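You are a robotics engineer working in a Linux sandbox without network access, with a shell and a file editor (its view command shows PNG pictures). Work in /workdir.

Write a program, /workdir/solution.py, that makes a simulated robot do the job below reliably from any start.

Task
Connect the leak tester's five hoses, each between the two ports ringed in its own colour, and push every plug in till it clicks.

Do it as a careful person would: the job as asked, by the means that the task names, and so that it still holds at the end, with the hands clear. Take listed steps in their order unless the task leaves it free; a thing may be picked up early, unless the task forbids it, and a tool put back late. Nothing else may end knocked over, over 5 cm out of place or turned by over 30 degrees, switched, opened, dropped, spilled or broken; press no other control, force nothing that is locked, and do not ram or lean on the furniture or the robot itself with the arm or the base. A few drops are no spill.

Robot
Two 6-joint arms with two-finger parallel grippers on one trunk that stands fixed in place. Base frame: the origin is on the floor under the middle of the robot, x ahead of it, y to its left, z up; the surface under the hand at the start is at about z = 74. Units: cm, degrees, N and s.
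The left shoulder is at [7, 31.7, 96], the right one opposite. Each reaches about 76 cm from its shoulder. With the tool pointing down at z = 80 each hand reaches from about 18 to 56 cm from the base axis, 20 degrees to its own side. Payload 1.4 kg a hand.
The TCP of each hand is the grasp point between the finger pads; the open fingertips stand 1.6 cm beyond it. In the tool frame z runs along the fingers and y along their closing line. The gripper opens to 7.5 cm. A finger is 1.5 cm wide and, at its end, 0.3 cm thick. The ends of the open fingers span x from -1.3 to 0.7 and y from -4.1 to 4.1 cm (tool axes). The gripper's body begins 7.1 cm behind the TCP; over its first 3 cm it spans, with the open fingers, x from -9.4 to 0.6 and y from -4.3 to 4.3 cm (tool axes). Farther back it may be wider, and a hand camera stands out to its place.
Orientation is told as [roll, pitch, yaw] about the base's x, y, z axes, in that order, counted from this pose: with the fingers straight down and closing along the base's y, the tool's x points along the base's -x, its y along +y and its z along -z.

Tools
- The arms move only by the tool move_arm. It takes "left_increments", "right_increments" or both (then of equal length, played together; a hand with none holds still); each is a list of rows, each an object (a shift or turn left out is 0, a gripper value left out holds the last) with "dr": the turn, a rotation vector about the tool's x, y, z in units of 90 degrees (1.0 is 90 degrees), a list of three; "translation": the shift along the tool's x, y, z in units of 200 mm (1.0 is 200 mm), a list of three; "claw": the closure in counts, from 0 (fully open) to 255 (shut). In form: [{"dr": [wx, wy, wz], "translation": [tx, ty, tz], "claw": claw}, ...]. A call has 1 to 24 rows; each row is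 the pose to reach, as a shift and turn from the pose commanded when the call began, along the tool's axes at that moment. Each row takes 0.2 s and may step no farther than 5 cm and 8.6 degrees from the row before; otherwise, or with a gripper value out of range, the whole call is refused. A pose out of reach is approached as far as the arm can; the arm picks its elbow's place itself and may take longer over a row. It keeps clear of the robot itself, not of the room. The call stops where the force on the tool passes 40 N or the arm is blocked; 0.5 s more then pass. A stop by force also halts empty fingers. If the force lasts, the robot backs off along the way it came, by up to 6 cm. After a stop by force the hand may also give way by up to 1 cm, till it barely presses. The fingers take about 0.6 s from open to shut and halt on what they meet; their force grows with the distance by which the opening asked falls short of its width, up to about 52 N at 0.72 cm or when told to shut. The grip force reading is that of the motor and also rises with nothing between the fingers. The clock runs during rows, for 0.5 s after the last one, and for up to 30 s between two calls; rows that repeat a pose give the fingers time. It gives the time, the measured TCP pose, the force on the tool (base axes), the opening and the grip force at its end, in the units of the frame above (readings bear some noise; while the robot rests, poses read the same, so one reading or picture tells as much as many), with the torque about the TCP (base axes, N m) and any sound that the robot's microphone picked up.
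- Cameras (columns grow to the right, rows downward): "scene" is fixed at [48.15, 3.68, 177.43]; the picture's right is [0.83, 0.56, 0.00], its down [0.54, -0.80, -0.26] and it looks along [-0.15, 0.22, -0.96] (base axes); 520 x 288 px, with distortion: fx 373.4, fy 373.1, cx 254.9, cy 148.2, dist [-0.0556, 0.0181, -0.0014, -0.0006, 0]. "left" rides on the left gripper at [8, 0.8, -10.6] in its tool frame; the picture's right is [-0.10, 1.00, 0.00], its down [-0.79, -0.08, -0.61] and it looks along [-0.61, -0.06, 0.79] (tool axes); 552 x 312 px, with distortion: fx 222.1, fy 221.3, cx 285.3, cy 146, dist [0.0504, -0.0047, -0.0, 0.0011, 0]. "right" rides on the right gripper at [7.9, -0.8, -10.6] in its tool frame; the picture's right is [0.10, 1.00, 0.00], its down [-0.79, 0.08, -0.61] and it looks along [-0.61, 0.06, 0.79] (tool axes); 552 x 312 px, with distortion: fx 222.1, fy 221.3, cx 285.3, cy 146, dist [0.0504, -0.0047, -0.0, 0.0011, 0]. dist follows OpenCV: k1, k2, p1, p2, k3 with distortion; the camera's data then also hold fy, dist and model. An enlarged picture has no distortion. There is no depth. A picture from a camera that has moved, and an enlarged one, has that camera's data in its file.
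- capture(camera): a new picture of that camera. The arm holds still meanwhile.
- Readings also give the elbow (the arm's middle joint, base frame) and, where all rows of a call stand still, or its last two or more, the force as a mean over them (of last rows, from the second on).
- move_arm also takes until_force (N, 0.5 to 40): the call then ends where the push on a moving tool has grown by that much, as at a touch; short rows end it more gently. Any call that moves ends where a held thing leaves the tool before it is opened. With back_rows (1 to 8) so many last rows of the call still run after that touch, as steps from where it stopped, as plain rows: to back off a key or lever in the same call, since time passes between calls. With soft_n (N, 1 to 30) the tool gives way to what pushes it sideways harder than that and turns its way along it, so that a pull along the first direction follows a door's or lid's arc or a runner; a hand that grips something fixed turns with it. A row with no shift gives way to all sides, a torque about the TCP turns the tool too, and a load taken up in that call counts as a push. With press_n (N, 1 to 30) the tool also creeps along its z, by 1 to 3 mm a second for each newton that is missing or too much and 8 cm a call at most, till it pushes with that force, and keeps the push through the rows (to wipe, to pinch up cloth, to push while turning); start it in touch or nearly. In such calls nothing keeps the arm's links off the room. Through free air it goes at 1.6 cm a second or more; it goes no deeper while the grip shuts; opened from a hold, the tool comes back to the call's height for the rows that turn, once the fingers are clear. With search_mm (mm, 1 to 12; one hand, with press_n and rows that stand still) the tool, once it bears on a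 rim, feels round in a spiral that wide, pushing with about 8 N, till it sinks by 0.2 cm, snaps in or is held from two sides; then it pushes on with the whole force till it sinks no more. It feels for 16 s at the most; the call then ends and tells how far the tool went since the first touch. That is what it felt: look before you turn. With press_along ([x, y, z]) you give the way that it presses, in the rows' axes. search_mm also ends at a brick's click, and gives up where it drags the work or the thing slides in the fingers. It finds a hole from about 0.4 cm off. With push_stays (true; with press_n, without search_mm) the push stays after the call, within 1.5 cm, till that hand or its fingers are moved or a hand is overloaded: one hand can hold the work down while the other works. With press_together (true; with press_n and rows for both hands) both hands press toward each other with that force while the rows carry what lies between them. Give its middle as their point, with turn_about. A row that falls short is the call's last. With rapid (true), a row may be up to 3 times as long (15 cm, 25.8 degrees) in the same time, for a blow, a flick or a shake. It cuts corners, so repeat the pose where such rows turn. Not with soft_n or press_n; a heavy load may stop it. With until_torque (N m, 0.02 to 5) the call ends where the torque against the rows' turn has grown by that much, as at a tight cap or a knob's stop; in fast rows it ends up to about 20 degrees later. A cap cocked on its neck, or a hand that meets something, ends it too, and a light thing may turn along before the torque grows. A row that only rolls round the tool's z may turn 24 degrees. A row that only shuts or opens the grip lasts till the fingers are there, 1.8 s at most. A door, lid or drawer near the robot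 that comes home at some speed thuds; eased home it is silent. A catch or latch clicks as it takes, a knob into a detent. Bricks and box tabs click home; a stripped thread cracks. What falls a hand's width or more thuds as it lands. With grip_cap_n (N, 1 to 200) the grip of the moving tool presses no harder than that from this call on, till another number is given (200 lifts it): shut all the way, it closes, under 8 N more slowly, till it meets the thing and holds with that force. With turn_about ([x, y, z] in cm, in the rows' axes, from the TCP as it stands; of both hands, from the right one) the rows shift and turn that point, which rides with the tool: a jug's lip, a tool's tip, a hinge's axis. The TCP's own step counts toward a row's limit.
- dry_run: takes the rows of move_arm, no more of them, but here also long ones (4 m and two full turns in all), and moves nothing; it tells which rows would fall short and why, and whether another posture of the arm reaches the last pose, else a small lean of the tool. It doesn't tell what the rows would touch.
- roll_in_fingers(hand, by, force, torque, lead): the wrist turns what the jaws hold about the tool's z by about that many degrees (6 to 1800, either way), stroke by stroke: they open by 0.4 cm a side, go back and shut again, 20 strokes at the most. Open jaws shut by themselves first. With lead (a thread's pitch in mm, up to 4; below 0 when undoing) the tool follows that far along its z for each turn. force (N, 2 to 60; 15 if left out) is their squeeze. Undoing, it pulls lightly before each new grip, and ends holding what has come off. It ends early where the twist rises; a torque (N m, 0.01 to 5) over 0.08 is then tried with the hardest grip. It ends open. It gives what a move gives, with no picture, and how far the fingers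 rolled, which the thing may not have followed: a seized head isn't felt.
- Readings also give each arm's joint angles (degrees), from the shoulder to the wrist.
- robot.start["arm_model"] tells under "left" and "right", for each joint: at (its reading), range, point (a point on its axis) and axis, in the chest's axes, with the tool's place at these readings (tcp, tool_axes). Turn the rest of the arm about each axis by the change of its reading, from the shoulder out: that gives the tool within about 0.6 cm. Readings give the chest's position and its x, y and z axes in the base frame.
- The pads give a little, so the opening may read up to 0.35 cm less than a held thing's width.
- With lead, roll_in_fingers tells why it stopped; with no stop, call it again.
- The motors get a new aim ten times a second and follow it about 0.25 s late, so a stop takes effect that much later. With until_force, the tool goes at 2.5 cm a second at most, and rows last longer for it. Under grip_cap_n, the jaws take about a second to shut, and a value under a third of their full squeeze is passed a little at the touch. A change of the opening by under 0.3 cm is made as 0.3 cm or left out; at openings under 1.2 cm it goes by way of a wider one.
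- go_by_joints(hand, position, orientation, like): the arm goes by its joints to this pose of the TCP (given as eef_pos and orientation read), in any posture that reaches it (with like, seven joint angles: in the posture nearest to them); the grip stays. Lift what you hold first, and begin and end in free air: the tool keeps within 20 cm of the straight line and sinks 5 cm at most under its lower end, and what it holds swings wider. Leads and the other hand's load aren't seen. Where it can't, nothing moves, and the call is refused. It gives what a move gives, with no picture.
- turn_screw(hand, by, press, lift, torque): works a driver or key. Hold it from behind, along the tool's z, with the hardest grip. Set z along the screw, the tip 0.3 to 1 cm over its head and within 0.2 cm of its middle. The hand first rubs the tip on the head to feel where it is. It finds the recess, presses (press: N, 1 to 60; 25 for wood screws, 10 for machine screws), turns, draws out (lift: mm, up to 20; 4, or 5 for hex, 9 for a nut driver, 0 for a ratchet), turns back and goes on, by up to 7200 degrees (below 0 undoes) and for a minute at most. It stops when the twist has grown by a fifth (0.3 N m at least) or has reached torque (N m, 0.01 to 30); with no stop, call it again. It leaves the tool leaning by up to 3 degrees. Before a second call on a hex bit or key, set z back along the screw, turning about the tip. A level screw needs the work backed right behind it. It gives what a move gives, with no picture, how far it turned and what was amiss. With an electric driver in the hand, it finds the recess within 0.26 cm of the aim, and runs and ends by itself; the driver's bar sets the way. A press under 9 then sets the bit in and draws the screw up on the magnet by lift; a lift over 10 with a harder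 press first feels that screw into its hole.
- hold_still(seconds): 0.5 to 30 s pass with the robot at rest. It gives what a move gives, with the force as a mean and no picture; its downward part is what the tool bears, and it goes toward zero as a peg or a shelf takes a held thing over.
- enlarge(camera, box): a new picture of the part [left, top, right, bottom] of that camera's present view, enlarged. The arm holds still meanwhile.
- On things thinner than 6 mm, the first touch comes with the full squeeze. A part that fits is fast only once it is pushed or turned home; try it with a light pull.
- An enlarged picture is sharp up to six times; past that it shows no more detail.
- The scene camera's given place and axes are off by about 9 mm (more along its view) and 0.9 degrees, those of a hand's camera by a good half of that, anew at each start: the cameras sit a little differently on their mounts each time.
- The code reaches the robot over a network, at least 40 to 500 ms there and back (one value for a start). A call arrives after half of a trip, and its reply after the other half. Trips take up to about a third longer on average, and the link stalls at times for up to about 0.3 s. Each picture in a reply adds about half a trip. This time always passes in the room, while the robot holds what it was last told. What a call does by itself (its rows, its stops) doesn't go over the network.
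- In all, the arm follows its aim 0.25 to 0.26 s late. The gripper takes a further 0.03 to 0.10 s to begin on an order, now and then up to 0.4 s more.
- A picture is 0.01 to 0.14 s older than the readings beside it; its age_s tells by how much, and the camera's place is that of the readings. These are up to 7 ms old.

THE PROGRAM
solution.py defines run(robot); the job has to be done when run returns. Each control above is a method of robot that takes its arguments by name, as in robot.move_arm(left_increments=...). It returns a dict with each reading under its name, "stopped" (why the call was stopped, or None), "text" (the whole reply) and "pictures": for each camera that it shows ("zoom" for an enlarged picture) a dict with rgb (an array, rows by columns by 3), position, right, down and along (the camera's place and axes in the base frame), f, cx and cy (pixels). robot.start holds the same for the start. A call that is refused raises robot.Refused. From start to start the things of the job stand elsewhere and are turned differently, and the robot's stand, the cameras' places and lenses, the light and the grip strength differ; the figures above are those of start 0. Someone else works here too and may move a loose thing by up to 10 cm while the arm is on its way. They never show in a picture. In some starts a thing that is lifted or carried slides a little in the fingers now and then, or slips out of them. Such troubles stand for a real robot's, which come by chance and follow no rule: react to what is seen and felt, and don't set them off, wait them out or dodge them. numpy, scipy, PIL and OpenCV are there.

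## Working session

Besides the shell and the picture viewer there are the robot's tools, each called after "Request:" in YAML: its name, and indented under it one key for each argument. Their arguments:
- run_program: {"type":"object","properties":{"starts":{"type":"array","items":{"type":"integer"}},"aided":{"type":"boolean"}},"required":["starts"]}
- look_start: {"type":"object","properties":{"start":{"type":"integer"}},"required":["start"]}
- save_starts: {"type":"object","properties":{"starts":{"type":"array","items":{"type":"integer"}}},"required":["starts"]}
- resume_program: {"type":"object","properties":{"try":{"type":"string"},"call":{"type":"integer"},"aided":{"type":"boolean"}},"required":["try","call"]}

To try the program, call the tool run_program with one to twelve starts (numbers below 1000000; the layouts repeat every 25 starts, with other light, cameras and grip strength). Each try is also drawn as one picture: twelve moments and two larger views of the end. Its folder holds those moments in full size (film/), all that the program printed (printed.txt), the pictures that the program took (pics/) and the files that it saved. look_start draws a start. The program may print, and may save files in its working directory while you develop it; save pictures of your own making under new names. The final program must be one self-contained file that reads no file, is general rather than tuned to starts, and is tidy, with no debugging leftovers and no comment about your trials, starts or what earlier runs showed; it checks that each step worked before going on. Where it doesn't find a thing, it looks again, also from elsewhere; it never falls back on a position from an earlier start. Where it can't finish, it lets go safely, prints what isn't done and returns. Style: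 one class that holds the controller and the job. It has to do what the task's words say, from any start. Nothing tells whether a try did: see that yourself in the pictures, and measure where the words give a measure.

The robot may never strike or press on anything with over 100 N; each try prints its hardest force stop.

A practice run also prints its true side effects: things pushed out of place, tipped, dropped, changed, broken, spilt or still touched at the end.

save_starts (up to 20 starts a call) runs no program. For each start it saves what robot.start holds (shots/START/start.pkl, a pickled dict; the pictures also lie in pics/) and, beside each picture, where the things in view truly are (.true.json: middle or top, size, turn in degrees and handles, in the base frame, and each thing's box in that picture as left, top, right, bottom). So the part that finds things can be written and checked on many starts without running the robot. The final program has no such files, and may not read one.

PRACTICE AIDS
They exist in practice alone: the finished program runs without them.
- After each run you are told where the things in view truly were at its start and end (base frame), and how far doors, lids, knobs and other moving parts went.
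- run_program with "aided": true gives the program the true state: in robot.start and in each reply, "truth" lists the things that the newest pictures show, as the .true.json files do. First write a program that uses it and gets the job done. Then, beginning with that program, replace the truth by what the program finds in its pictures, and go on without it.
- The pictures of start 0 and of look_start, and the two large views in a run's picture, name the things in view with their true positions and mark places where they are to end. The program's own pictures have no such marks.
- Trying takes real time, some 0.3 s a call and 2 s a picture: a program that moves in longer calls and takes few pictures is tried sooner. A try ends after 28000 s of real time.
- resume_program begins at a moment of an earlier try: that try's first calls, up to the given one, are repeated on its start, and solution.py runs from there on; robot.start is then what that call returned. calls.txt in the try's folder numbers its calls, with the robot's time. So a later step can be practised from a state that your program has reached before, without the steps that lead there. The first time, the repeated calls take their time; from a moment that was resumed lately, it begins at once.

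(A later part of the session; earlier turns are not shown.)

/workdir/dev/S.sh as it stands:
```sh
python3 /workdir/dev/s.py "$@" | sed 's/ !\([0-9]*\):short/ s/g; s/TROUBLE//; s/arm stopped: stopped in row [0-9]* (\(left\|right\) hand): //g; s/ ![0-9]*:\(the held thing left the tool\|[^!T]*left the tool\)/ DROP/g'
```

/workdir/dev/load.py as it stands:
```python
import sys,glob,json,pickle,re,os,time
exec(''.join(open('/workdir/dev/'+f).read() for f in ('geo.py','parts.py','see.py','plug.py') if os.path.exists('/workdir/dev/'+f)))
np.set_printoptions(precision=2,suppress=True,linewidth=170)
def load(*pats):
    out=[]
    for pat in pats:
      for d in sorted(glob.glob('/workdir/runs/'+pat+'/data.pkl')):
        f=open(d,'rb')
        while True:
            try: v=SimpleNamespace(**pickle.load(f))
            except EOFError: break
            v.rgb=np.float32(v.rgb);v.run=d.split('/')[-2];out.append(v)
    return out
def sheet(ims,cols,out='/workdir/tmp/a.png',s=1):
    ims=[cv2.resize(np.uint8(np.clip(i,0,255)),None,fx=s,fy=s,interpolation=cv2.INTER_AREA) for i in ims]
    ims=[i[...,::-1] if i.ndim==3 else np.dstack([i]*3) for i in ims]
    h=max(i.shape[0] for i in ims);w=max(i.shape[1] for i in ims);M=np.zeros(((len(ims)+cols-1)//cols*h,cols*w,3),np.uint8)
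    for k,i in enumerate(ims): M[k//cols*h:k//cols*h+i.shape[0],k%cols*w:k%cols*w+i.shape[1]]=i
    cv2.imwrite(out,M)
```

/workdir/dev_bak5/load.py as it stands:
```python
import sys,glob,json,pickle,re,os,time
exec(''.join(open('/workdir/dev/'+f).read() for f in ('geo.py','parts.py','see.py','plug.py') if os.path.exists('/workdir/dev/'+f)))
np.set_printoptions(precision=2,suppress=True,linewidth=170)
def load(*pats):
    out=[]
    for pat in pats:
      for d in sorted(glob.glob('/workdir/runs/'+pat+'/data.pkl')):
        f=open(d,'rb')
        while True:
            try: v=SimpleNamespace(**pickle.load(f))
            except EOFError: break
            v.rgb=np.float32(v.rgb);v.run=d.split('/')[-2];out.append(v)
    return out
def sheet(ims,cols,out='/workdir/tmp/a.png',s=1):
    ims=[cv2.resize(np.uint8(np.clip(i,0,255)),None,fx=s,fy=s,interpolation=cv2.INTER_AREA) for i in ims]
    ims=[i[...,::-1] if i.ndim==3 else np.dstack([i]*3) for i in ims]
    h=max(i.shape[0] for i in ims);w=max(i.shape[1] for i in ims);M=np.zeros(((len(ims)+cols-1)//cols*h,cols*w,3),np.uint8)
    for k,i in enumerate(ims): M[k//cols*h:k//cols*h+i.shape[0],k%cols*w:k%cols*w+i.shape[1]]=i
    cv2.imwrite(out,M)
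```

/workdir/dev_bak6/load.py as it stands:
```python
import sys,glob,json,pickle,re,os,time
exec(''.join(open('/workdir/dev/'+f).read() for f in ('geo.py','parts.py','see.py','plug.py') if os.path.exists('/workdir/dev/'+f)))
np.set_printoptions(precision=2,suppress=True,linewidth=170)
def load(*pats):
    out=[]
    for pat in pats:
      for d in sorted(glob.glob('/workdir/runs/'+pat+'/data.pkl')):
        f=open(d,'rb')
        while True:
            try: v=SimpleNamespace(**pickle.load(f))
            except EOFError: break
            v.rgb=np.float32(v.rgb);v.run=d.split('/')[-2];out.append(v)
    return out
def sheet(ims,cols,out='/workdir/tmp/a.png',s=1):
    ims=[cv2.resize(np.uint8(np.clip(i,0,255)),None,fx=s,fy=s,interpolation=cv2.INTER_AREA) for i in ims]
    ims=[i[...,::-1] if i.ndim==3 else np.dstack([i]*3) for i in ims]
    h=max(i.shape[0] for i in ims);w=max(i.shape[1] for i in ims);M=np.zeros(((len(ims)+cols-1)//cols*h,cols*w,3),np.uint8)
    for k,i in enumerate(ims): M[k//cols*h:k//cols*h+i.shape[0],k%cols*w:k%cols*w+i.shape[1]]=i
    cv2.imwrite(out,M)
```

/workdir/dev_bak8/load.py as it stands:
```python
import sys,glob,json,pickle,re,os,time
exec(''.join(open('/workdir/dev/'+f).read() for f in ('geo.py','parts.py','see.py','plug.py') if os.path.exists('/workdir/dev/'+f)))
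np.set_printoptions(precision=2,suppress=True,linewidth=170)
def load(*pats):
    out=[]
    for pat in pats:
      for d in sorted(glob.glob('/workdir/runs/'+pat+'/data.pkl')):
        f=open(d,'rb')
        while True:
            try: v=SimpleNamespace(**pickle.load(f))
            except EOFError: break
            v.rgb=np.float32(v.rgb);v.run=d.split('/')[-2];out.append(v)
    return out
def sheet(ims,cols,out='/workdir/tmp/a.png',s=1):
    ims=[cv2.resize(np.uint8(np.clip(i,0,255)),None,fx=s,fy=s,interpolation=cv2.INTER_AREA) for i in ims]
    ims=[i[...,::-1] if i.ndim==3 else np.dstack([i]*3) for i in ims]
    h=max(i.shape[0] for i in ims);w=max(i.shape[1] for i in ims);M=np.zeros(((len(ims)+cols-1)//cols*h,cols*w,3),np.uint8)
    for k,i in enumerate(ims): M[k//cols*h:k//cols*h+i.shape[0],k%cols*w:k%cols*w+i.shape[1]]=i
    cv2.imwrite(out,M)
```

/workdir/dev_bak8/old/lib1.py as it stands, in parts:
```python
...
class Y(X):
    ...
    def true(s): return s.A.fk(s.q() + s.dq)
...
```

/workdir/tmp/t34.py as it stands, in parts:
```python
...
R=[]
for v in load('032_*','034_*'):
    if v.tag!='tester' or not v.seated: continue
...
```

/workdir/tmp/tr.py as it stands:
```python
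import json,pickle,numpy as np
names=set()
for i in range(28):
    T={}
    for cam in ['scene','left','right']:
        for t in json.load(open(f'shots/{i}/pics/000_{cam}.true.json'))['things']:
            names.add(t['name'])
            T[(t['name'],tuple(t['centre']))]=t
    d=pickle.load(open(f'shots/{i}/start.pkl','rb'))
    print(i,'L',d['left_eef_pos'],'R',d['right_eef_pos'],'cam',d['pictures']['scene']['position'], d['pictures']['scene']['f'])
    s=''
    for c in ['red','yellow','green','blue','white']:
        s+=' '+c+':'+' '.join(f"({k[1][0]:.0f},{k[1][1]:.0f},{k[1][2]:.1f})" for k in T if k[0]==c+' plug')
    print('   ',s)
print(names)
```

```bash
cd /workdir; cp -r dev dev_bak9; cat >> dev/load.py <<'EOF'
def each(*pats):
    for pat in pats:
      for d in sorted(glob.glob('/workdir/runs/'+pat+'/data.pkl')):
        f=open(d,'rb')
        while True:
            try: v=SimpleNamespace(**pickle.load(f))
            except EOFError: break
            v.rgb=np.float32(v.rgb);v.run=d.split('/')[-2];yield v
EOF
sed -i "s/in load('032_\*','034_\*')/in each('032_*','034_*')/" tmp/t34.py; time python3 tmp/t34.py
```

```text
red seated 332 [-1.   -1.   -0.13 -0.04 -0.03  0.    0.17  0.84]
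red empty  136 [-0.32  0.2   0.63  0.78  0.8   0.84  0.87  0.88]
yellow seated 241 [-0.64 -0.31 -0.08 -0.03 -0.02  0.14  0.53  0.6 ]
yellow empty  227 [-0.54  0.71  0.74  0.83  0.91  0.95  0.98  0.98]
green seated 369 [-1.   -0.31 -0.04 -0.02  0.19  0.33  0.43  0.53]
green empty  99 [-0.18  0.08  0.12  0.15  0.82  0.87  0.88  0.88]
blue seated 365 [-1.   -0.71 -0.07 -0.03  0.01  0.1   0.15  0.3 ]
blue empty  103 [-0.19  0.77  0.84  0.89  0.94  0.98  1.    1.  ]
white seated 248 [-1.   -1.   -0.17 -0.06 -0.03  0.19  0.26  0.33]
white empty  220 [-1.    0.31  0.44  0.77  0.87  0.96  1.    1.  ]
('034_start46', 668, (1, 3), 'red') 0.84
('032_start6', 560, (1, 1), 'yellow') 0.6
('032_start23', 589, (1, 1), 'yellow') 0.58
('032_start4', 611, (1, 1), 'yellow') 0.58
('034_start49', 579, (0, 2), 'green') 0.53
('034_start42', 697, (0, 2), 'green') 0.5
('032_start4', 613, (0, 2), 'green') 0.45
('032_start12', 544, (1, 1), 'yellow') 0.45
('032_start4', 611, (0, 2), 'green') 0.44
('034_start33', 599, (0, 2), 'green') 0.43
('034_start47', 676, (0, 2), 'green') 0.43
('034_start26', 553, (1, 1), 'yellow') 0.42
('034_start46', 670, (1, 3), 'red') 0.42
('032_start19', 565, (0, 2), 'green') 0.39
[(164, np.float32(0.11)), (249, np.float32(-0.13)), (351, np.float32(-0.14)), (463, np.float32(-0.16)), (666, np.float32(-0.18)), (668, np.float32(0.84)), (670, np.float32(0.42)), (672, np.float32(0.1))]
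real	0m6.493s
user	0m5.609s
sys	0m1.174s
```

```bash
cd /workdir; sh dev/S.sh '034_start45' ; sh dev/S.sh '034_start36'; sh dev/S.sh '034_start25'; sh dev/S.sh '034_start35'
```

```text
#### 034_start45
36(0) B[24,2 h-91 d0] c3 φ82 C C φ15 φ15 OK21
82(1) B[28,-11 h-59 d64] hov1.2(-0.6,0.1) c8 F F φ10 φ10 OK21
127(2) G[25,-9 h98 d0] φ63 C C φ22 φ22 OK21
177(3) G[29,14 h-3 d44] c6 F0.6 F F φ-21? φ11? φ-21? φ13? F0.6 F0.5 F F-1.0 φ-15? φ-12? F0.5 F F φ-17? φ-15? φ-14? F F φ-19? φ-18? T260:green did not click
268(3) G[22,12 h107 d28] T271:green is out of reach
276(3) anew green (1, 4) unplug 8 [0.02 0.08 0.25] {'snap'} !285:heard: pop unplug 14 [1.68 1.01 3.47] {'pop', 'snap'} laid out [ 26.16 -20.36 -1. ]
292(2) R[31,4 h-85 d0] c6 φ78 C C-1.1 φ-2 φ-2 OK21
339(3) R[28,7 h-26 d56] c7 F0.9 F F φ6 φ6 OK21
395(4) Y[35,-8 h89 d-10] c8 T409:yellow was missed
414(4) Y[35,-8 h84 d0] c7 φ78 C C φ20 φ20 OK21
463(5) Y[31,-12 h-2 d35] c5 F F φ1 φ2 OK21
504(6) G[30,-26 h148 d-1] rg-0.5 φ73 C DROP T546:h
551(6) G[31,31 h-169 d0] c6 rg-0.5 φ72 C DROP T590:
595(6) G[34,20 h-71 d0] c4 rg-0.6 φ69 C C C φ43 C DROP T655:h
660(6) W[47,-6 h-84 d0] c9 T683:white was missed
688(6) W[44,27 h94 d1] c11 T712:white was missed
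717(6) G[28,14 h-147 d1] rg-0.6 φ72 C C φ35 φ34 OK21
782(7) G[15,31 h148 d-2] c4 F F φ11 φ12 x !846:heard: snap X27(-0.4,-0.1,-1.1) T846:f !849:the tool changed by as much as was asked hooked [-1.1, -0.5, 0.8] !851:heard: pop END 7 1487.9
#### 034_start36
32(0) G[27,-4 h71 d0] φ78 C C φ36 φ37 OK21
77(1) G[32,14 h-17 d23] hov1.5(-0.8,-0.0) c5 F0.5 F F φ12 φ13 OK21
121(2) B[27,3 h-91 d0] c6 φ77 C C φ27 φ28 ring(0.8,0.2,-0.1) OK21
170(3) B[32,-10 h10 d30] c6 F F φ8 φ7 x OK21
218(4) Y[27,-13 h82 d-1] hov1.5(0.6,-0.1) c4 at(-0.2,-1.2,-0.4) T235:yellow was missed
240(4) Y[28,-13 h79 d0] hov1.5(0.9,-0.5) c4 back(-1.8,0.5,-1.7) at(-0.5,-2.3,0.1) T260:yellow was missed
265(4) Y[28,-13 h78 d0] c4 φ70 C0.4 C C0.7 C φ28 φ28 ring(0.7,0.2,-0.2) x x x x x x x φ-6? x OK21
376(5) Y[31,-13 h-12 d37] c6 F F φ7 φ6 OK21
420(6) R[32,4 h-88 d0] hov1.5(-0.6,-0.3) c3 rg-0.7 φ66 C C φ22 φ22 OK21
485(7) R[30,9 h-19 d41] hov1.4(0.6,0.1) c6 T499:red was missed
504(7) R[33,10 h-1 d15] hov1.5(-0.9,0.1) F F φ8 φ7 x g-0.3 OK21
553(8) W[46,-2 h-94 d-2] hov1.5(-0.6,-0.5) c12 T573:white was missed
578(8) W[47,-2 h-90 d0] c12 at(0.1,-1.1,-0.2) T601:white was missed
606(8) W[47,-2 h-87 d0] hov1.4(-0.5,-0.6) c12 at(0.0,-0.7,-0.2) T630:white was missed
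635(8) W[48,30 h94 d-1] T656:white is out of reach
661(8) W[48,-2 h-71 d10] T682:white is out of reach
687(8) W[48,30 h94 d-2] T706:white is out of reach
711(8) W[48,-2 h-103 d-15] T732:white is out of reach END 8 1142.9
#### 034_start25 band 26.5 {'red': 12.0, 'yellow': 0.0, 'green': 5.0, 'blue': 0.0, 'white': -2.6} R[25,-5 h-78 d0] laid out [31.2 14.2 -0.2] band 26.5 {'red': 3.2, 'yellow': 0.0, 'green': 5.0, 'blue': 0.0, 'white': -3.0} G[28,-12 h67 d0] laid out [31.03 14.02 -1.43] band 26.5 {'red': 3.3, 'yellow': 0.0, 'green': 0.0, 'blue': 0.0, 'white': -3.0} R[37,6 h-98 d-9] laid out [31.28 2.22 -1.17] band 26.5 {'yellow': 0.0, 'green': 0.0, 'blue': 0.0, 'white': -2.8} follow(2.8,-1.8,7.2) follow(1.7,0.9,-4.1)
119(0) G[28,13 h86 d0] φ60 C C φ16~ φ16 OK21
155(1) G[30,10 h-12 d54] c5 F F φ17? approach 30 0 3 1.2 φ19? approach 30 0 3 1.2 φ5? approach 30 15 3 1.2 φ20? F F φ23 approach 30 -30 0 0.8 φ26? x OK27
244(2) B[32,-8 h-100 d0] !259:heard: thud φ60 C C φ20 φ20 OK21
281(3) B[28,-13 h-3 d55] c5 F F φ6~ φ5? x g0.3 OK27
327(4) W[36,1 h-85 d0] c4 φ72~ C C φ22? φ23~ φ23~ φ22~ F F φ52? C C φ18~ φ18~ x OK21
396(5) W[32,-0 h0 d29] F F φ13? approach 30 0 3 1.0 φ37? OK27
437(6) R[24,-11 h162 d0] c3 φ74~ C C0.6 C0.5 C0.5 DROP T460:he
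465(6) R[23,8 h-176 d0] c4 φ77~ C C φ33 φ35 s s s x g0.5 back(-0.7,-0.5,-0.4) s s x reset refused it found no way there; nothing moved s x back(-0.8,-0.6,-0.4) s s x back(-1.0,-0.7,-0.5) s s x back(-1.2,-0.8,-0.4) s s x back(-1.2,-0.7,-0.4) s x back(-1.3,-0.7,-0.5) s s x φ44 C DROP T561:he
566(6) R[23,10 h-128 d0] c5 rg-0.5 φ65 C DROP T592:h
597(6) R[25,10 h171 d-1] c5 φ75 C DROP T620:he
625(6) Y[34,-27 h-121 d0] c8 φ77 C C φ15 φ15 OK21
667(7) Y[32,-5 h5 d34] F F φ6 φ6~ x g0.3 OK21
709(8) R[25,10 h173 d0] c4 φ77~ C C0.5 C0.5 C φ48 DROP T741:he
746(8) R[25,9 h170 d0] c4 φ78 C DROP T770:h
775(8) R[24,9 h177 d0] c4 φ78~ C C0.6 C0.5 C φ46 C DROP T815:he
820(8) R[41,-11 h13 d15] laid out [29.12 13.86 -0.9 ]
849(8) R[29,14 h127 d8] φ61 C C0.4 C φ38 C C φ35 φ40 C C φ33 φ38 C C φ31 φ34 s x reset refused it found no way there; nothing moved s OK21 reset refused it found no way there; nothing moved !912:the tool changed by as much as was asked hooked [1.1, 0.3, -0.1]
916(9) R[28,8 h56 d-9] c4 F F-0.8 φ-20? φ-19? φ-13? φ50? F1.2 F1.0 F1.0 F0.8 F0.5 F F φ-4? φ-18? F F φ-5? φ-19? φ-18? F-0.7 F φ-4? φ-19? T989:red did not click END 9 1446.0
#### 034_start35 band 26.4 {'red': 0.0, 'yellow': 0.0, 'green': 0.0, 'blue': 12.0, 'white': -0.7} B[25,-1 h-95 d0] laid out [31.03 14.12 -1.35] band 26.4 {'red': 0.0, 'yellow': 0.0, 'green': 0.0, 'blue': 0.0, 'white': -3.0} follow(2.7,1.4,-6.3) follow(2.1,-1.2,5.4)
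86(0) R[25,-4 h-92 d0] φ64 C C-0.8 φ-9 F F φ58 C C-0.8 φ-10 F F φ47~ T143:red does not stand up in fingers laid out [28.49 2.22 -1.47]
151(0) G[31,-6 h88 d0] φ64 C C φ14 φ14 x OK21
205(1) G[30,15 h6 d43] c6 F F φ7 φ7 x x x x OK21
272(2) W[28,19 h122 d0] hov1.5(-0.6,-0.1) c3 φ70~ C C φ16 φ16 OK21
318(3) W[31,-0 h-8 d41] c3 F F φ9 φ9 OK21
363(4) B[38,-10 h-27 d0] laid out [28.82 7.67 -1.33]
394(4) B[24,-5 h154 d-6] c5 φ71 C C φ15 φ16 OK21
439(5) B[30,-10 h55 d31] F F φ5 φ5 OK21
481(6) Y[33,-33 h-71 d-3] laid out [28.76 7.57 -1.31]
515(6) Y[31,8 h80 d-2] φ66 C C φ18 φ18 x OK21
568(7) Y[31,-9 h15 d46] c4 F F0.4 F φ11 φ12 x OK21
617(8) R[38,-30 h-68 d0] c13 !634:rce on the tool passed its limit at 40 N T634:fo
639(8) R[38,-30 h-68 d0] c13 at(0.2,-0.5,0.1) T661:red was missed
666(8) R[46,-4 h0 d0] c4 laid out [28.73 7.61 -1.39]
702(8) R[42,-21 h-54 d0] c4 laid out [26.14 13.86 -1.09]
729(8) R[26,14 h107 d1] φ61 C C φ20 φ20 x OK21 END 9 1409.8
```

```bash
cd /workdir; ls shots | head -40 | tr '\n' ' '; cat dev/tr.py; python3 - <<'EOF'
import json,glob
d=json.load(open(glob.glob('/workdir/shots/20/*scene*.true.json')[0] if glob.glob('/workdir/shots/20/*scene*.true.json') else glob.glob('/workdir/shots/20/pics/*scene*.true.json')[0]))
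print(json.dumps(d)[:2500])
EOF
```

```text
0 1 10 11 12 13 14 15 16 17 18 19 2 20 21 22 23 24 25 26 27 28 29 3 30 31 32 33 34 35 36 37 38 39 4 5 6 7 8 9 exec(open('/workdir/dev/load.py').read())
# tr.py run colour [a-b]: changes of the true plug places, in the tester's frame
a,b=[int(x) for x in sys.argv[3].split('-')] if len(sys.argv)>3 else (0,1e9)
last=[]
for v in load(sys.argv[1]):
    if not a<=v.n<=b or v.tag=='held': continue
    o,yaw=v.tester
    for t in v.truth:
        if t['name']==sys.argv[2]+' plug':
            c=np.array(t['centre'])
            if all(norm(c-l)>.8 for l in last[-3:]):
                last.append(c); print(v.n,v.tag,'base',c,'local',((c-o)@turn(UP,yaw)).round(1),'yaw',t['yaw'],'tilt',t['tilt'])
{"time_s": 0.0, "things": [{"name": "blue hose", "centre": [55.0, -8.6, 74.4], "corners": [[55.3, 5.4, 74.7], [55.3, 5.4, 74.7], [54.6, -22.6, 74.7], [54.6, -22.6, 74.7]], "top_z": 74.7, "box": [223, 142, 260, 170]}, {"name": "blue plug", "centre": [55.4, 7.7, 74.7], "size": [1.4, 1.4, 4.6], "yaw": -1.0, "tilt": 90, "foot_top_z": [74.0, 75.4], "box": [218, 138, 224, 144]}, {"name": "blue plug", "centre": [54.6, -24.9, 74.7], "size": [1.4, 1.4, 4.6], "yaw": 178.0, "tilt": 90, "foot_top_z": [74.0, 75.4], "box": [259, 169, 269, 175]}, {"name": "red hose", "centre": [62.8, -6.6, 74.4], "corners": [[63.5, 7.4, 74.7], [62.0, -20.5, 74.7], [62.0, -20.5, 74.7], [63.5, 7.4, 74.7]], "top_z": 74.7, "box": [241, 138, 278, 164]}, {"name": "red plug", "centre": [63.6, 9.7, 74.7], "size": [1.4, 1.4, 4.6], "yaw": -3.0, "tilt": 90, "foot_top_z": [74.0, 75.4]}, {"name": "red plug", "centre": [61.9, -22.8, 74.7], "size": [1.4, 1.4, 4.6], "yaw": 177.0, "tilt": 90, "foot_top_z": [74.0, 75.4], "box": [278, 163, 287, 169]}, {"name": "white hose", "centre": [75.8, -16.7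, 74.4], "corners": [[74.2, -2.8, 74.7], [74.2, -2.8, 74.7], [77.4, -30.6, 74.7], [77.4, -30.6, 74.7]], "top_z": 74.7, "box": [282, 141, 342, 167]}, {"name": "white plug", "centre": [74.0, -0.5, 74.7], "size": [1.4, 1.4, 4.6], "yaw": 7.0, "tilt": 90, "foot_top_z": [74.0, 75.4], "box": [275, 138, 283, 143]}, {"name": "white plug", "centre": [77.7, -32.9, 74.7], "size": [1.4, 1.4, 4.6], "yaw": -178.0, "tilt": 90, "foot_top_z": [74.0, 75.4], "box": [342, 165, 355, 172]}, {"name": "green hose", "centre": [57.3, -51.9, 74.4], "corners": [[58.5, -37.9, 74.7], [56.0, -65.8, 74.7], [56.0, -65.8, 74.7], [58.5, -37.9, 74.7]], "top_z": 74.7, "box": [302, 186, 378, 247]}, {"name": "green plug", "centre": [58.7, -35.7, 74.7], "size": [1.4, 1.4, 4.6], "yaw": -4.0, "tilt": 90, "foot_top_z": [74.0, 75.4], "box": [293, 180, 304, 189]}, {"name": "green plug", "centre": [55.8, -68.1, 74.7], "size": [1.4, 1.4, 4.6], "yaw": 171.0, "tilt": 90, "foot_top_z": [74.0, 75.4], "box": [376, 244, 396, 261]}, {"name": "yellow hose", "centre": [62.5, -50.7, 74.4], "corners": [[64.2, -36.8, 74.7], [60.8, -64.6, 74.7], [60.8, -64.6, 74.7], [64.2, -36.8, 74.7]], "top_z": 74.7, "box": [318, 181, 391, 237]}, {"name": "yellow plug", "centre": [64.4, -34.5, 74.7], "size": [1.4, 1.4, 4.6], "yaw": -7.0, "tilt": 90, "foot_top_z": [74.0, 75.4], "box": [309, 175, 319, 183]}, {"name": "yellow plug", "centre": [60.5, -66.9, 74.7], "size": [1.4, 1.4, 4.6], "yaw
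```

```bash
cd /workdir; cat > tmp/t40.py <<'EOF'
import json,glob,numpy as np
for s in range(25):
    T={}
    for st in (s,s+25):
      for f in glob.glob('/workdir/shots/%d/**/*.true.json'%st,recursive=True):
        for t in json.load(open(f))['things']:
            if t['name'].endswith('plug'): T[(t['name'][0],round(t['centre'][0]),round(t['centre'][1]))]=t['centre']
            if 'tester' in t['name']: te=t
      if T: break
    side=-1 if s in (8,11,18,20) else 1
    out={}
    for (c,_,_),p in T.items(): out.setdefault(c,[]).append('%d,%d r%d'%(p[0],p[1],np.hypot(p[0]-7,p[1]-31.7*side)))
    print(s,np.round(te['centre'][:2]),' | '.join(c+' '+' ; '.join(v) for c,v in out.items()))
EOF
python3 tmp/t40.py
```

```text
Traceback (most recent call last):
  File "/workdir/tmp/t40.py", line 13, in <module>
    print(s,np.round(te['centre'][:2]),' | '.join(c+' '+' ; '.join(v) for c,v in out.items()))
                     ^^
NameError: name 'te' is not defined. Did you mean: 't'?
```

```bash
cd /workdir; sed -i "s/print(s,np.round(te\['centre'\]\[:2\]),/print(s,/" tmp/t40.py; python3 tmp/t40.py
```

```text
0 b 54,61 r56 ; 53,28 r46 | r 35,62 r41 ; 42,30 r35 | w 50,69 r57 ; 58,37 r51 | g 45,24 r38 ; 33,-6 r45 | y 65,41 r58 ; 56,9 r54
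1 b 52,72 r61 ; 52,39 r46 | r 47,61 r50 ; 52,29 r45 | w 61,72 r68 ; 63,39 r57 | g 57,22 r51 ; 47,-8 r57 | y 72,37 r65 ; 64,5 r62
2 b 51,61 r53 ; 50,28 r43 | r 69,52 r65 ; 66,19 r60 | w 61,63 r63 ; 73,32 r66 | g 54,39 r48 ; 61,7 r59 | y 56,30 r49 ; 67,0 r68
3 b 50,70 r57 ; 50,37 r43 | r 51,62 r54 ; 66,33 r59 | w 61,66 r64 ; 58,34 r51 | g 51,28 r44 ; 49,-4 r56 | y 55,30 r48 ; 53,-2 r57
4 b 45,70 r54 ; 49,38 r42 | r 64,57 r63 ; 68,25 r62 | w 60,68 r64 ; 65,36 r58 | g 60,38 r54 ; 62,6 r61 | y 57,29 r50 ; 58,-3 r62
5 b 45,65 r50 ; 45,32 r38 | r 54,59 r55 ; 58,27 r52 | w 58,55 r56 ; 49,24 r42 | g 45,23 r39 ; 45,-9 r56 | y 61,33 r54 ; 52,1 r54
6 b 47,70 r55 ; 49,37 r43 | r 52,57 r52 ; 71,30 r64 | w 44,63 r49 ; 46,31 r39 | g 46,23 r40 ; 44,-9 r55 | y 67,44 r61 ; 64,12 r60
7 b 58,59 r58 ; 58,26 r52 | r 51,67 r56 ; 53,34 r46 | w 63,60 r62 ; 65,27 r59 | g 49,23 r43 ; 51,-9 r60 | y 53,26 r46 ; 59,-5 r64
8 b 60,10 r67 ; 60,-22 r53 | r 63,8 r69 ; 63,-23 r56 | w 77,-8 r74 ; 64,-38 r57 | g 57,-30 r50 ; 51,-62 r54 | y 72,-21 r66 ; 72,-53 r68
9 b 54,71 r61 ; 54,39 r47 | r 50,52 r48 ; 63,24 r57 | w 64,70 r69 ; 61,37 r54 | g 55,32 r48 ; 53,0 r56 | y 60,29 r53 ; 57,-3 r61
10 b 45,71 r54 ; 43,38 r36 | r 48,69 r55 ; 48,36 r41 | w 53,63 r56 ; 61,32 r54 | g 54,34 r47 ; 52,2 r54 | y 48,32 r41 ; 58,2 r59
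11 b 60,10 r67 ; 60,-22 r53 | r 63,11 r70 ; 63,-21 r57 | w 71,6 r75 ; 71,-25 r65 | g 60,-29 r53 ; 51,-61 r53 | y 65,-37 r58 ; 56,-68 r61
12 b 50,70 r57 ; 50,37 r43 | r 53,68 r59 ; 53,36 r46 | w 59,65 r62 ; 64,33 r57 | g 49,30 r42 ; 51,-1 r55 | y 57,17 r52 ; 42,-11 r55
13 b 50,56 r50 ; 50,24 r43 | r 57,63 r59 ; 68,32 r61 | w 63,59 r63 ; 73,28 r66 | g 54,16 r49 ; 46,-15 r61 | y 64,29 r57 ; 65,-3 r68
14 b 57,65 r61 ; 59,33 r52 | r 62,55 r60 ; 68,23 r61 | w 68,64 r69 ; 74,32 r67 | g 56,25 r49 ; 58,-6 r64 | y 58,18 r53 ; 60,-13 r70
15 b 55,56 r54 ; 64,25 r58 | r 56,66 r60 ; 56,33 r49 | w 65,61 r65 ; 70,29 r63 | g 54,24 r47 ; 66,-5 r70 | y 60,16 r55 ; 51,-15 r64
16 b 48,67 r54 ; 47,34 r40 | r 61,61 r61 ; 62,28 r55 | w 57,72 r64 ; 59,39 r52 | g 48,28 r41 ; 46,-4 r53 | y 52,34 r45 ; 57,2 r57
17 b 45,75 r57 ; 45,42 r39 | r 50,60 r52 ; 67,32 r60 | w 61,65 r63 ; 51,34 r44 | g 60,41 r54 ; 52,10 r50 | y 49,34 r42 ; 50,1 r52
18 b 60,10 r67 ; 60,-22 r53 | r 63,8 r69 ; 63,-23 r56 | w 69,4 r72 ; 68,-27 r61 | g 61,-30 r54 ; 51,-61 r53 | y 74,-23 r68 ; 67,-55 r64
19 b 54,56 r53 ; 54,24 r48 | r 47,66 r53 ; 47,33 r40 | w 56,64 r59 ; 66,35 r59 | g 42,31 r35 ; 41,-1 r47 | y 62,36 r55 ; 59,4 r58
20 b 55,7 r62 ; 54,-24 r48 | r 63,9 r70 ; 61,-22 r55 | w 74,0 r73 ; 77,-32 r70 | g 58,-35 r51 ; 55,-68 r60 | y 64,-34 r57 ; 60,-66 r64
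21 b 41,65 r48 ; 59,38 r53 | r 48,69 r56 ; 48,36 r41 | w 51,70 r58 ; 51,37 r45 | g 46,28 r39 ; 55,-3 r59 | y 60,30 r53 ; 48,0 r51
22 b 37,70 r49 ; 43,38 r36 | r 47,60 r49 ; 53,28 r47 | w 56,68 r61 ; 57,35 r51 | g 44,24 r38 ; 37,-7 r49 | y 49,35 r42 ; 43,3 r45
23 b 42,70 r52 ; 49,38 r42 | r 62,56 r60 ; 59,23 r53 | w 56,71 r63 ; 58,39 r51 | g 49,22 r43 ; 45,-9 r56 | y 62,37 r55 ; 64,4 r63
24 b 41,69 r51 ; 43,37 r36 | r 34,72 r49 ; 48,43 r43 | w 58,68 r63 ; 51,36 r45 | g 44,26 r37 ; 36,-5 r47 | y 57,34 r50 ; 57,1 r58
```

```bash
cd /workdir; cat > tmp/t41.py <<'EOF'
import glob,re
rows=[]
for d in sorted(glob.glob('/workdir/runs/03[0-4]_*/log.txt')):
    cur=None
    for l in open(d):
        if l.startswith('measured'): ms=l.strip()
        if l.startswith('hover'):
            m=re.search(r'cost (\S+) lift (\S+)',l); cur=[d.split('/')[-2],float(m[1]),float(m[2]),ms]
        elif cur and l.startswith('picked'): rows.append(cur+['ok',l.split()[1]]); cur=None
        elif cur and l.startswith('TROUBLE'): rows.append(cur+['FAIL',l.strip()[8:40]]); cur=None
print(len(rows), sum(r[4]=='FAIL' for r in rows))
for r in sorted(rows,key=lambda r:r[2]):
    if r[2]>.2 or r[4]=='FAIL': print(r[0],round(r[1],1),round(r[2],2),r[3][9:],r[4],r[5])
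EOF
python3 tmp/t41.py
```

```text
484 70
030_start11 4.7 0.0 green [33.78 14.58 -3.41] [ 0.94 -0.11 -0.33] FAIL the green plug has moved
030_start14 0.0 0.0 blue [ 27.76 -10.75  -2.13] [ 0.15 -0.37 -0.91] FAIL the blue plug was missed
030_start2 1.3 0.0 green [30.79 13.34 -2.62] [ 0.72  0.11 -0.69] FAIL something keeps the hand off the
030_start2 1.3 0.0 yellow [29.15 -7.88 -2.65] [ 0.73 -0.14 -0.67] FAIL the yellow plug was missed
030_start2 1.3 0.0 yellow [32.83 -7.89 -2.94] [ 0.82 -0.13 -0.56] FAIL the yellow plug was missed
030_start20 1.3 0.0 yellow [30.42 -4.88 -2.85] [ 0.75 -0.31 -0.59] FAIL the yellow plug was missed
030_start20 2.2 0.0 yellow [32.8  -4.81 -3.05] [ 0.87  0.02 -0.5 ] FAIL the arm stopped: stopped in row 
030_start20 2.2 0.0 yellow [32.58 -4.69 -3.13] [ 0.89  0.02 -0.45] FAIL the yellow plug has moved
030_start20 2.2 0.0 yellow [32.73 -4.69 -3.1 ] [ 0.89  0.03 -0.45] FAIL the yellow plug was missed
030_start24 1.3 0.0 green [30.52 16.37 -2.62] [ 0.74  0.17 -0.65] FAIL the green plug was missed
030_start24 1.3 0.0 green [20.08 12.77  4.14] [ 0.8  -0.16 -0.58] FAIL the green plug has moved
030_start3 2.2 0.0 green [29.34 13.55 -2.55] [ 0.7   0.01 -0.72] FAIL the green plug was missed
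030_start9 4.7 0.0 green [30.    8.01 -2.75] [ 0.7  -0.35 -0.62] FAIL the green plug was missed
031_start11 1.4 0.0 blue [29.84 13.83 -3.55] [ 0.83 -0.49 -0.28] FAIL the arm stopped: stopped in row 
031_start14 9.2 0.0 green [30.15 11.92 -2.59] [ 0.72 -0.15 -0.68] FAIL the green plug was missed
031_start14 8.0 0.0 green [31.28  9.86 -2.61] [ 0.72 -0.11 -0.68] FAIL the green plug was missed
031_start14 7.7 0.0 red [27.88 13.67 -2.41] [ 0.43  0.46 -0.77] FAIL the red plug has moved
031_start14 6.3 0.0 red [29.2  14.46 -2.87] [ 0.58  0.58 -0.57] FAIL the red plug was missed
031_start14 0.0 0.0 red [21.55  2.81  2.99] [ 0.38 -0.91 -0.17] FAIL the red plug has moved
031_start16 0.0 0.0 yellow [19.97 -3.68  3.02] [ 0.17 -0.34 -0.92] FAIL the yellow plug was missed
031_start2 0.0 0.0 white [28.08  1.76 -2.17] [ 0.24 -0.34 -0.91] FAIL the white plug has moved
031_start20 1.6 0.0 blue [32.44 -9.74 -3.14] [ 0.88  0.11 -0.46] FAIL the blue plug was missed
031_start3 7.6 0.0 green [29.21 12.85 -2.24] [ 0.45  0.23 -0.86] FAIL the green plug has moved
031_start3 7.4 0.0 green [29.03 13.15 -2.27] [ 0.53 -0.04 -0.85] FAIL the green plug was missed
031_start3 6.0 0.0 green [30.61 11.88 -2.52] [ 0.67 -0.15 -0.73] FAIL the green plug was missed
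031_start3 5.2 0.0 green [30.25 13.58 -2.67] [ 0.76 -0.01 -0.65] FAIL the green plug was missed
031_start3 3.7 0.0 white [21.03 -3.29  3.73] [-0.04 -0.97  0.25] FAIL the white plug has moved
031_start9 0.0 0.0 green [21.12  8.8   3.14] [-0.37  0.93 -0.04] FAIL the green plug has moved
032_start0 7.0 0.0 white [20.86  5.33 -0.09] [-0.1  -0.69 -0.72] FAIL the white plug has moved
032_start0 1.2 0.0 white [24.69 -4.42 -3.52] [ 0.25  0.92 -0.29] FAIL the white plug has moved
032_start12 1.2 0.0 white [21.27  1.51  1.16] [ 0.06  1.   -0.03] FAIL the white plug was missed
032_start18 6.3 0.0 blue [29.71 -9.06 -2.76] [ 0.78  0.28 -0.56] FAIL the blue plug was missed
032_start18 9.2 0.0 white [27.63  1.43 -2.08] [ 0.16 -0.11 -0.98] FAIL the white plug was missed
032_start18 12.5 0.0 white [20.01 -3.96 -1.95] [ 0.12  0.15 -0.98] FAIL the white plug was missed
032_start18 6.0 0.0 yellow [36.38  4.41 -3.24] [0.22 0.97 0.02] FAIL the yellow plug was missed
032_start18 6.5 0.0 yellow [ 33.56 -27.47  -3.29] [-0.01 -1.    0.01] FAIL the yellow plug was missed
032_start21 0.0 0.0 white [23.33 -3.75  5.45] [ 0.25 -0.81  0.52] FAIL the white plug has moved
032_start4 4.4 0.0 blue [ 27.92 -13.74  -2.06] [ 0.13 -0.23 -0.96] FAIL the blue plug was missed
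032_start4 1.1 0.0 yellow [29.65 -4.04 -2.68] [ 0.65  0.36 -0.67] FAIL the yellow plug has moved
032_start5 9.5 0.0 blue [ 21.68 -10.75  -2.04] [ 0.   -0.09 -1.  ] FAIL the blue plug has moved
034_start30 5.3 0.0 green [28.32 16.9  -2.51] [ 0.69  0.05 -0.73] FAIL the green plug was missed
034_start33 7.8 0.0 green [29.34 14.95 -2.52] [ 0.62  0.3  -0.73] FAIL the green plug has moved
034_start33 7.6 0.0 red [30.69 10.87 -2.58] [ 0.69 -0.14 -0.71] FAIL the red plug was missed
034_start36 6.5 0.0 red [30.47  9.37 -2.65] [ 0.71 -0.25 -0.66] FAIL the red plug was missed
034_start42 0.7 0.0 yellow [27.71 -7.68 -3.63] [-0.04  1.    0.05] FAIL something keeps the hand off the
034_start42 0.5 0.0 yellow [27.74 -7.69 -3.6 ] [0.03 1.   0.03] FAIL something keeps the hand off the
034_start42 0.1 0.0 yellow [27.74 -7.68 -3.65] [0.03 1.   0.01] FAIL something keeps the hand off the
034_start42 0.5 0.0 yellow [27.76 -7.68 -3.62] [-0.04  1.    0.03] FAIL something keeps the hand off the
034_start47 14.0 0.0 blue [21.7  -3.08 -2.06] [ 0.03  0.22 -0.98] FAIL the blue plug has moved
031_start16 0.0 0.11 yellow [30.06 -2.12 -3.91] [ 0.07  1.   -0.  ] FAIL something keeps the hand off the
032_start4 1.6 0.16 yellow [34.61 -6.05 -3.87] [0.   1.   0.03] FAIL the yellow plug has moved
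032_start4 1.5 0.17 yellow [34.7  -5.94 -3.89] [0.01 1.   0.02] FAIL the yellow plug has moved
031_start16 0.0 0.19 green [26.46 -8.53 -3.99] [ 0.05  1.   -0.  ] FAIL something keeps the hand off the
034_start45 7.6 0.19 yellow [34.98 -8.34 -3.68] [0.01 0.98 0.18] FAIL the yellow plug was missed
030_start20 6.2 0.19 red [31.59  4.53 -3.94] [-0.02 -1.   -0.  ] FAIL the arm stopped: stopped in row 
030_start9 0.0 0.2 green [26.22 -7.47 -4.  ] [-0.01  1.    0.  ] ok 1.33
032_start12 0.0 0.2 green [24.41 -5.61 -4.01] [-0.02  1.   -0.  ] ok 1.33
030_start3 6.2 0.21 white [33.77 -0.32 -3.95] [-0.16 -0.99 -0.  ] ok 1.33
030_start20 1.3 0.21 green [29.12 -9.05 -3.93] [0.09 1.   0.  ] ok 1.34
030_start20 3.7 0.21 yellow [28.96 -8.06 -3.88] [-0.12  0.99 -0.  ] ok 1.33
034_start26 6.3 0.21 white [30.25  7.54 -3.95] [-0.09 -1.    0.  ] ok 1.26
031_start20 1.2 0.21 green [28.99 -9.02 -3.93] [ 0.1   0.99 -0.  ] ok 1.33
034_start36 4.1 0.21 yellow [ 27.4  -12.69  -3.88] [0.13 0.99 0.02] FAIL the yellow plug was missed
031_start14 2.5 0.22 green [ 24.27 -12.06  -3.96] [-0.06  1.    0.  ] ok 1.31
032_start15 3.8 0.22 green [26.84 -8.64 -4.  ] [-0.33  0.94  0.  ] ok 1.35
030_start14 2.5 0.22 green [ 24.29 -12.    -3.96] [-0.03  1.    0.  ] ok 1.35
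034_start32 1.2 0.23 blue [28.47 19.9  -3.94] [-0.39  0.92 -0.  ] ok 1.18
030_start20 6.3 0.23 red [31.51  4.55 -3.97] [-0.02 -1.    0.  ] FAIL the red plug has moved
032_start18 6.3 0.23 blue [25.34  5.17 -3.97] [-0.02 -1.    0.  ] ok 1.33
034_start33 6.2 0.23 blue [26.63  3.81 -3.97] [-0.01 -1.   -0.  ] ok 1.29
030_start14 6.2 0.23 blue [27.16 -3.73 -3.97] [-0.03 -1.   -0.  ] ok 1.29
031_start3 2.6 0.23 red [41.85 -0.09 -3.87] [ 0.53 -0.85  0.  ] ok 1.33
032_start15 2.5 0.23 yellow [ 32.78 -16.71  -3.88] [ 0.36  0.93 -0.03] ok 1.31
034_start36 3.8 0.23 yellow [ 28.2  -12.81  -3.9 ] [0.19 0.98 0.  ] FAIL the yellow plug was missed
030_start16 1.3 0.23 white [32.46  3.33 -3.95] [ 0.05 -1.    0.  ] ok 1.34
030_start9 6.3 0.23 white [30.65 -1.35 -3.98] [-0.12 -0.99  0.  ] ok 1.29
034_start45 6.2 0.23 red [31.09  4.28 -3.98] [ 0.08 -1.   -0.  ] ok 1.24
034_start26 7.5 0.23 yellow [ 40.8  -24.67  -3.66] [-0.77 -0.64 -0.02] ok 1.26
031_start2 6.3 0.23 white [27.05 22.29 -3.98] [-0.66  0.75  0.  ] ok 1.32
031_start16 6.2 0.24 red [40.77 -7.11 -3.98] [ 0.04 -1.   -0.  ] ok 1.3
034_start26 2.5 0.24 blue [25.55  6.3  -3.98] [-0.11 -0.99  0.  ] ok 1.28
031_start16 1.4 0.24 yellow [25.68 -8.15 -3.95] [ 0.41 -0.91  0.  ] ok 1.31
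031_start9 2.0 0.24 green [25.59  0.79 -3.97] [ 0.07 -1.    0.  ] ok 1.44
034_start25 7.5 0.24 yellow [ 34.12 -26.85  -3.91] [-0.52 -0.85  0.  ] ok 1.26
031_start14 6.3 0.24 yellow [ 26.76 -18.91  -3.87] [-0.  1.  0.] ok 1.31
031_start3 2.5 0.24 white [32.79 -0.14 -3.99] [ 0.05 -1.    0.  ] ok 1.34
031_start3 2.0 0.24 blue [25.14  2.04 -3.98] [ 0.09 -1.   -0.  ] ok 1.33
034_start36 6.3 0.24 blue [26.77  3.16 -3.99] [-0.03 -1.    0.  ] ok 1.27
034_start33 7.0 0.25 yellow [39.2   4.14 -3.78] [ 0.02  1.   -0.01] ok 1.25
032_start4 2.5 0.25 green [37.26  3.2  -3.99] [-0.03  1.   -0.  ] ok 1.34
031_start14 5.0 0.25 blue [27.14 -3.99 -3.95] [ 0.01 -1.   -0.  ] ok 1.35
031_start24 2.0 0.25 blue [ 30.96 -20.07  -3.98] [1.   0.05 0.  ] ok 1.3
031_start20 5.0 0.25 red [31.36  4.54 -3.95] [ 0.03 -1.   -0.  ] FAIL the arm stopped: stopped in row 
031_start11 2.0 0.25 green [26.49 -4.82 -3.98] [0.3  0.95 0.  ] ok 1.3
031_start20 5.0 0.25 red [31.96  4.3  -3.95] [ 0.04 -1.    0.  ] FAIL the arm stopped: stopped in row 
032_start6 3.8 0.25 yellow [ 43.73 -27.15  -3.82] [ 0.06 -1.   -0.01] ok 1.33
034_start32 5.0 0.26 white [ 41.43 -11.87  -3.96] [ 0.41 -0.91  0.  ] ok 1.14
032_start18 4.0 0.26 white [32.84  0.33 -3.95] [ 0.19 -0.98  0.  ] ok 1.33
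034_start32 1.3 0.26 green [ 23.54 -14.85  -3.98] [-0.05  1.    0.  ] ok 1.25
032_start12 2.5 0.26 white [34.2  -2.44 -4.  ] [ 0.08 -1.    0.  ] ok 1.31
031_start20 5.0 0.26 red [31.19  4.64 -3.96] [ 0.03 -1.   -0.  ] FAIL the arm stopped: stopped in row 
032_start0 1.3 0.26 white [36.18  1.42 -3.98] [ 0.22 -0.98  0.  ] ok 1.34
031_start20 5.0 0.26 red [31.96  4.2  -3.96] [ 0.05 -1.   -0.  ] FAIL the red plug has moved
031_start24 1.4 0.26 blue [25.47 -2.36 -3.97] [ 0.16 -0.99 -0.  ] ok 1.3
031_start9 2.0 0.26 blue [26.62 -2.21 -3.99] [ 0.16 -0.99 -0.  ] ok 1.29
031_start11 1.4 0.26 blue [26.37  2.81 -3.97] [ 0.33 -0.94 -0.  ] ok 1.3
034_start36 3.7 0.26 yellow [ 28.4  -12.7   -3.93] [ 0.2   0.98 -0.  ] ok 1.27
034_start45 4.0 0.27 green [33.51 19.64 -3.96] [ 0.32 -0.95  0.  ] ok 1.27
034_start45 7.5 0.27 yellow [34.65 -8.05 -3.94] [ 0.1  1.  -0. ] ok 1.24
034_start45 1.2 0.27 green [24.95 -9.47 -3.99] [-0.15  0.99 -0.  ] ok 1.27
034_start33 4.5 0.33 white [ 32.02 -11.9   -3.94] [-0.5  -0.87 -0.  ] ok 1.25
034_start45 11.0 0.34 white [44.04 26.76 -3.77] [-0.07  1.   -0.02] FAIL the white plug was missed
034_start25 5.0 0.34 red [22.74  9.53 -3.93] [-0.62 -0.79  0.  ] ok 1.26
030_start3 5.0 0.35 blue [39.65  9.98 -3.93] [ 0.39  0.92 -0.03] ok 1.33
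034_start45 5.5 0.36 green [31.16 31.15 -3.91] [-0.98 -0.19  0.  ] ok 1.24
032_start7 8.5 0.37 yellow [48.42 -8.62 -3.73] [0.89 0.46 0.02] ok 1.31
032_start15 6.5 0.37 white [34.62 29.52 -3.91] [-0.15  0.99 -0.  ] ok 1.31
031_start2 7.0 0.38 red [42.42 21.21 -3.92] [-0.2   0.98  0.  ] ok 1.3
032_start7 7.0 0.44 white [ 48.92 -10.55  -3.98] [ 0.07 -1.   -0.  ] ok 1.29
034_start45 9.0 0.45 white [47.37 -5.69 -3.92] [ 0.09 -1.   -0.  ] FAIL the white plug was missed
034_start35 13.0 0.47 red [ 38.32 -30.24  -3.59] [ 0.36 -0.93  0.01] FAIL the red plug was missed
034_start32 9.0 0.48 blue [ 49.92 -22.53  -3.91] [ 0.63  0.77 -0.02] ok 1.1
034_start35 13.0 0.48 red [ 38.33 -30.3   -3.6 ] [ 0.36 -0.93  0.01] FAIL the arm stopped: stopped in row 
034_start36 11.5 0.51 white [46.54 -1.98 -3.91] [ 0. -1.  0.] FAIL the white plug was missed
034_start36 11.5 0.54 white [46.16 -1.7  -3.88] [-0.07 -1.    0.04] FAIL the white plug was missed
032_start7 11.5 0.54 yellow [45.45 -6.84 -3.9 ] [ 0.54  0.84 -0.  ] FAIL the yellow plug was missed
031_start20 9.5 0.54 red [32.38 36.56 -3.87] [0.15 0.99 0.02] ok 1.31
034_start36 12.0 0.57 white [47.32 -1.81 -3.94] [ 0.05 -1.   -0.  ] FAIL the white plug was missed
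034_start32 8.5 0.57 white [47.77  7.22 -3.94] [ 0.9  -0.44 -0.  ] ok 1.25
032_start17 9.5 0.59 green [38.18  1.03 -3.97] [ 0.38  0.92 -0.  ] ok 1.26
034_start32 11.5 0.6 white [50.87  3.98 -3.87] [-0.87  0.49 -0.02] ok 1.22
```

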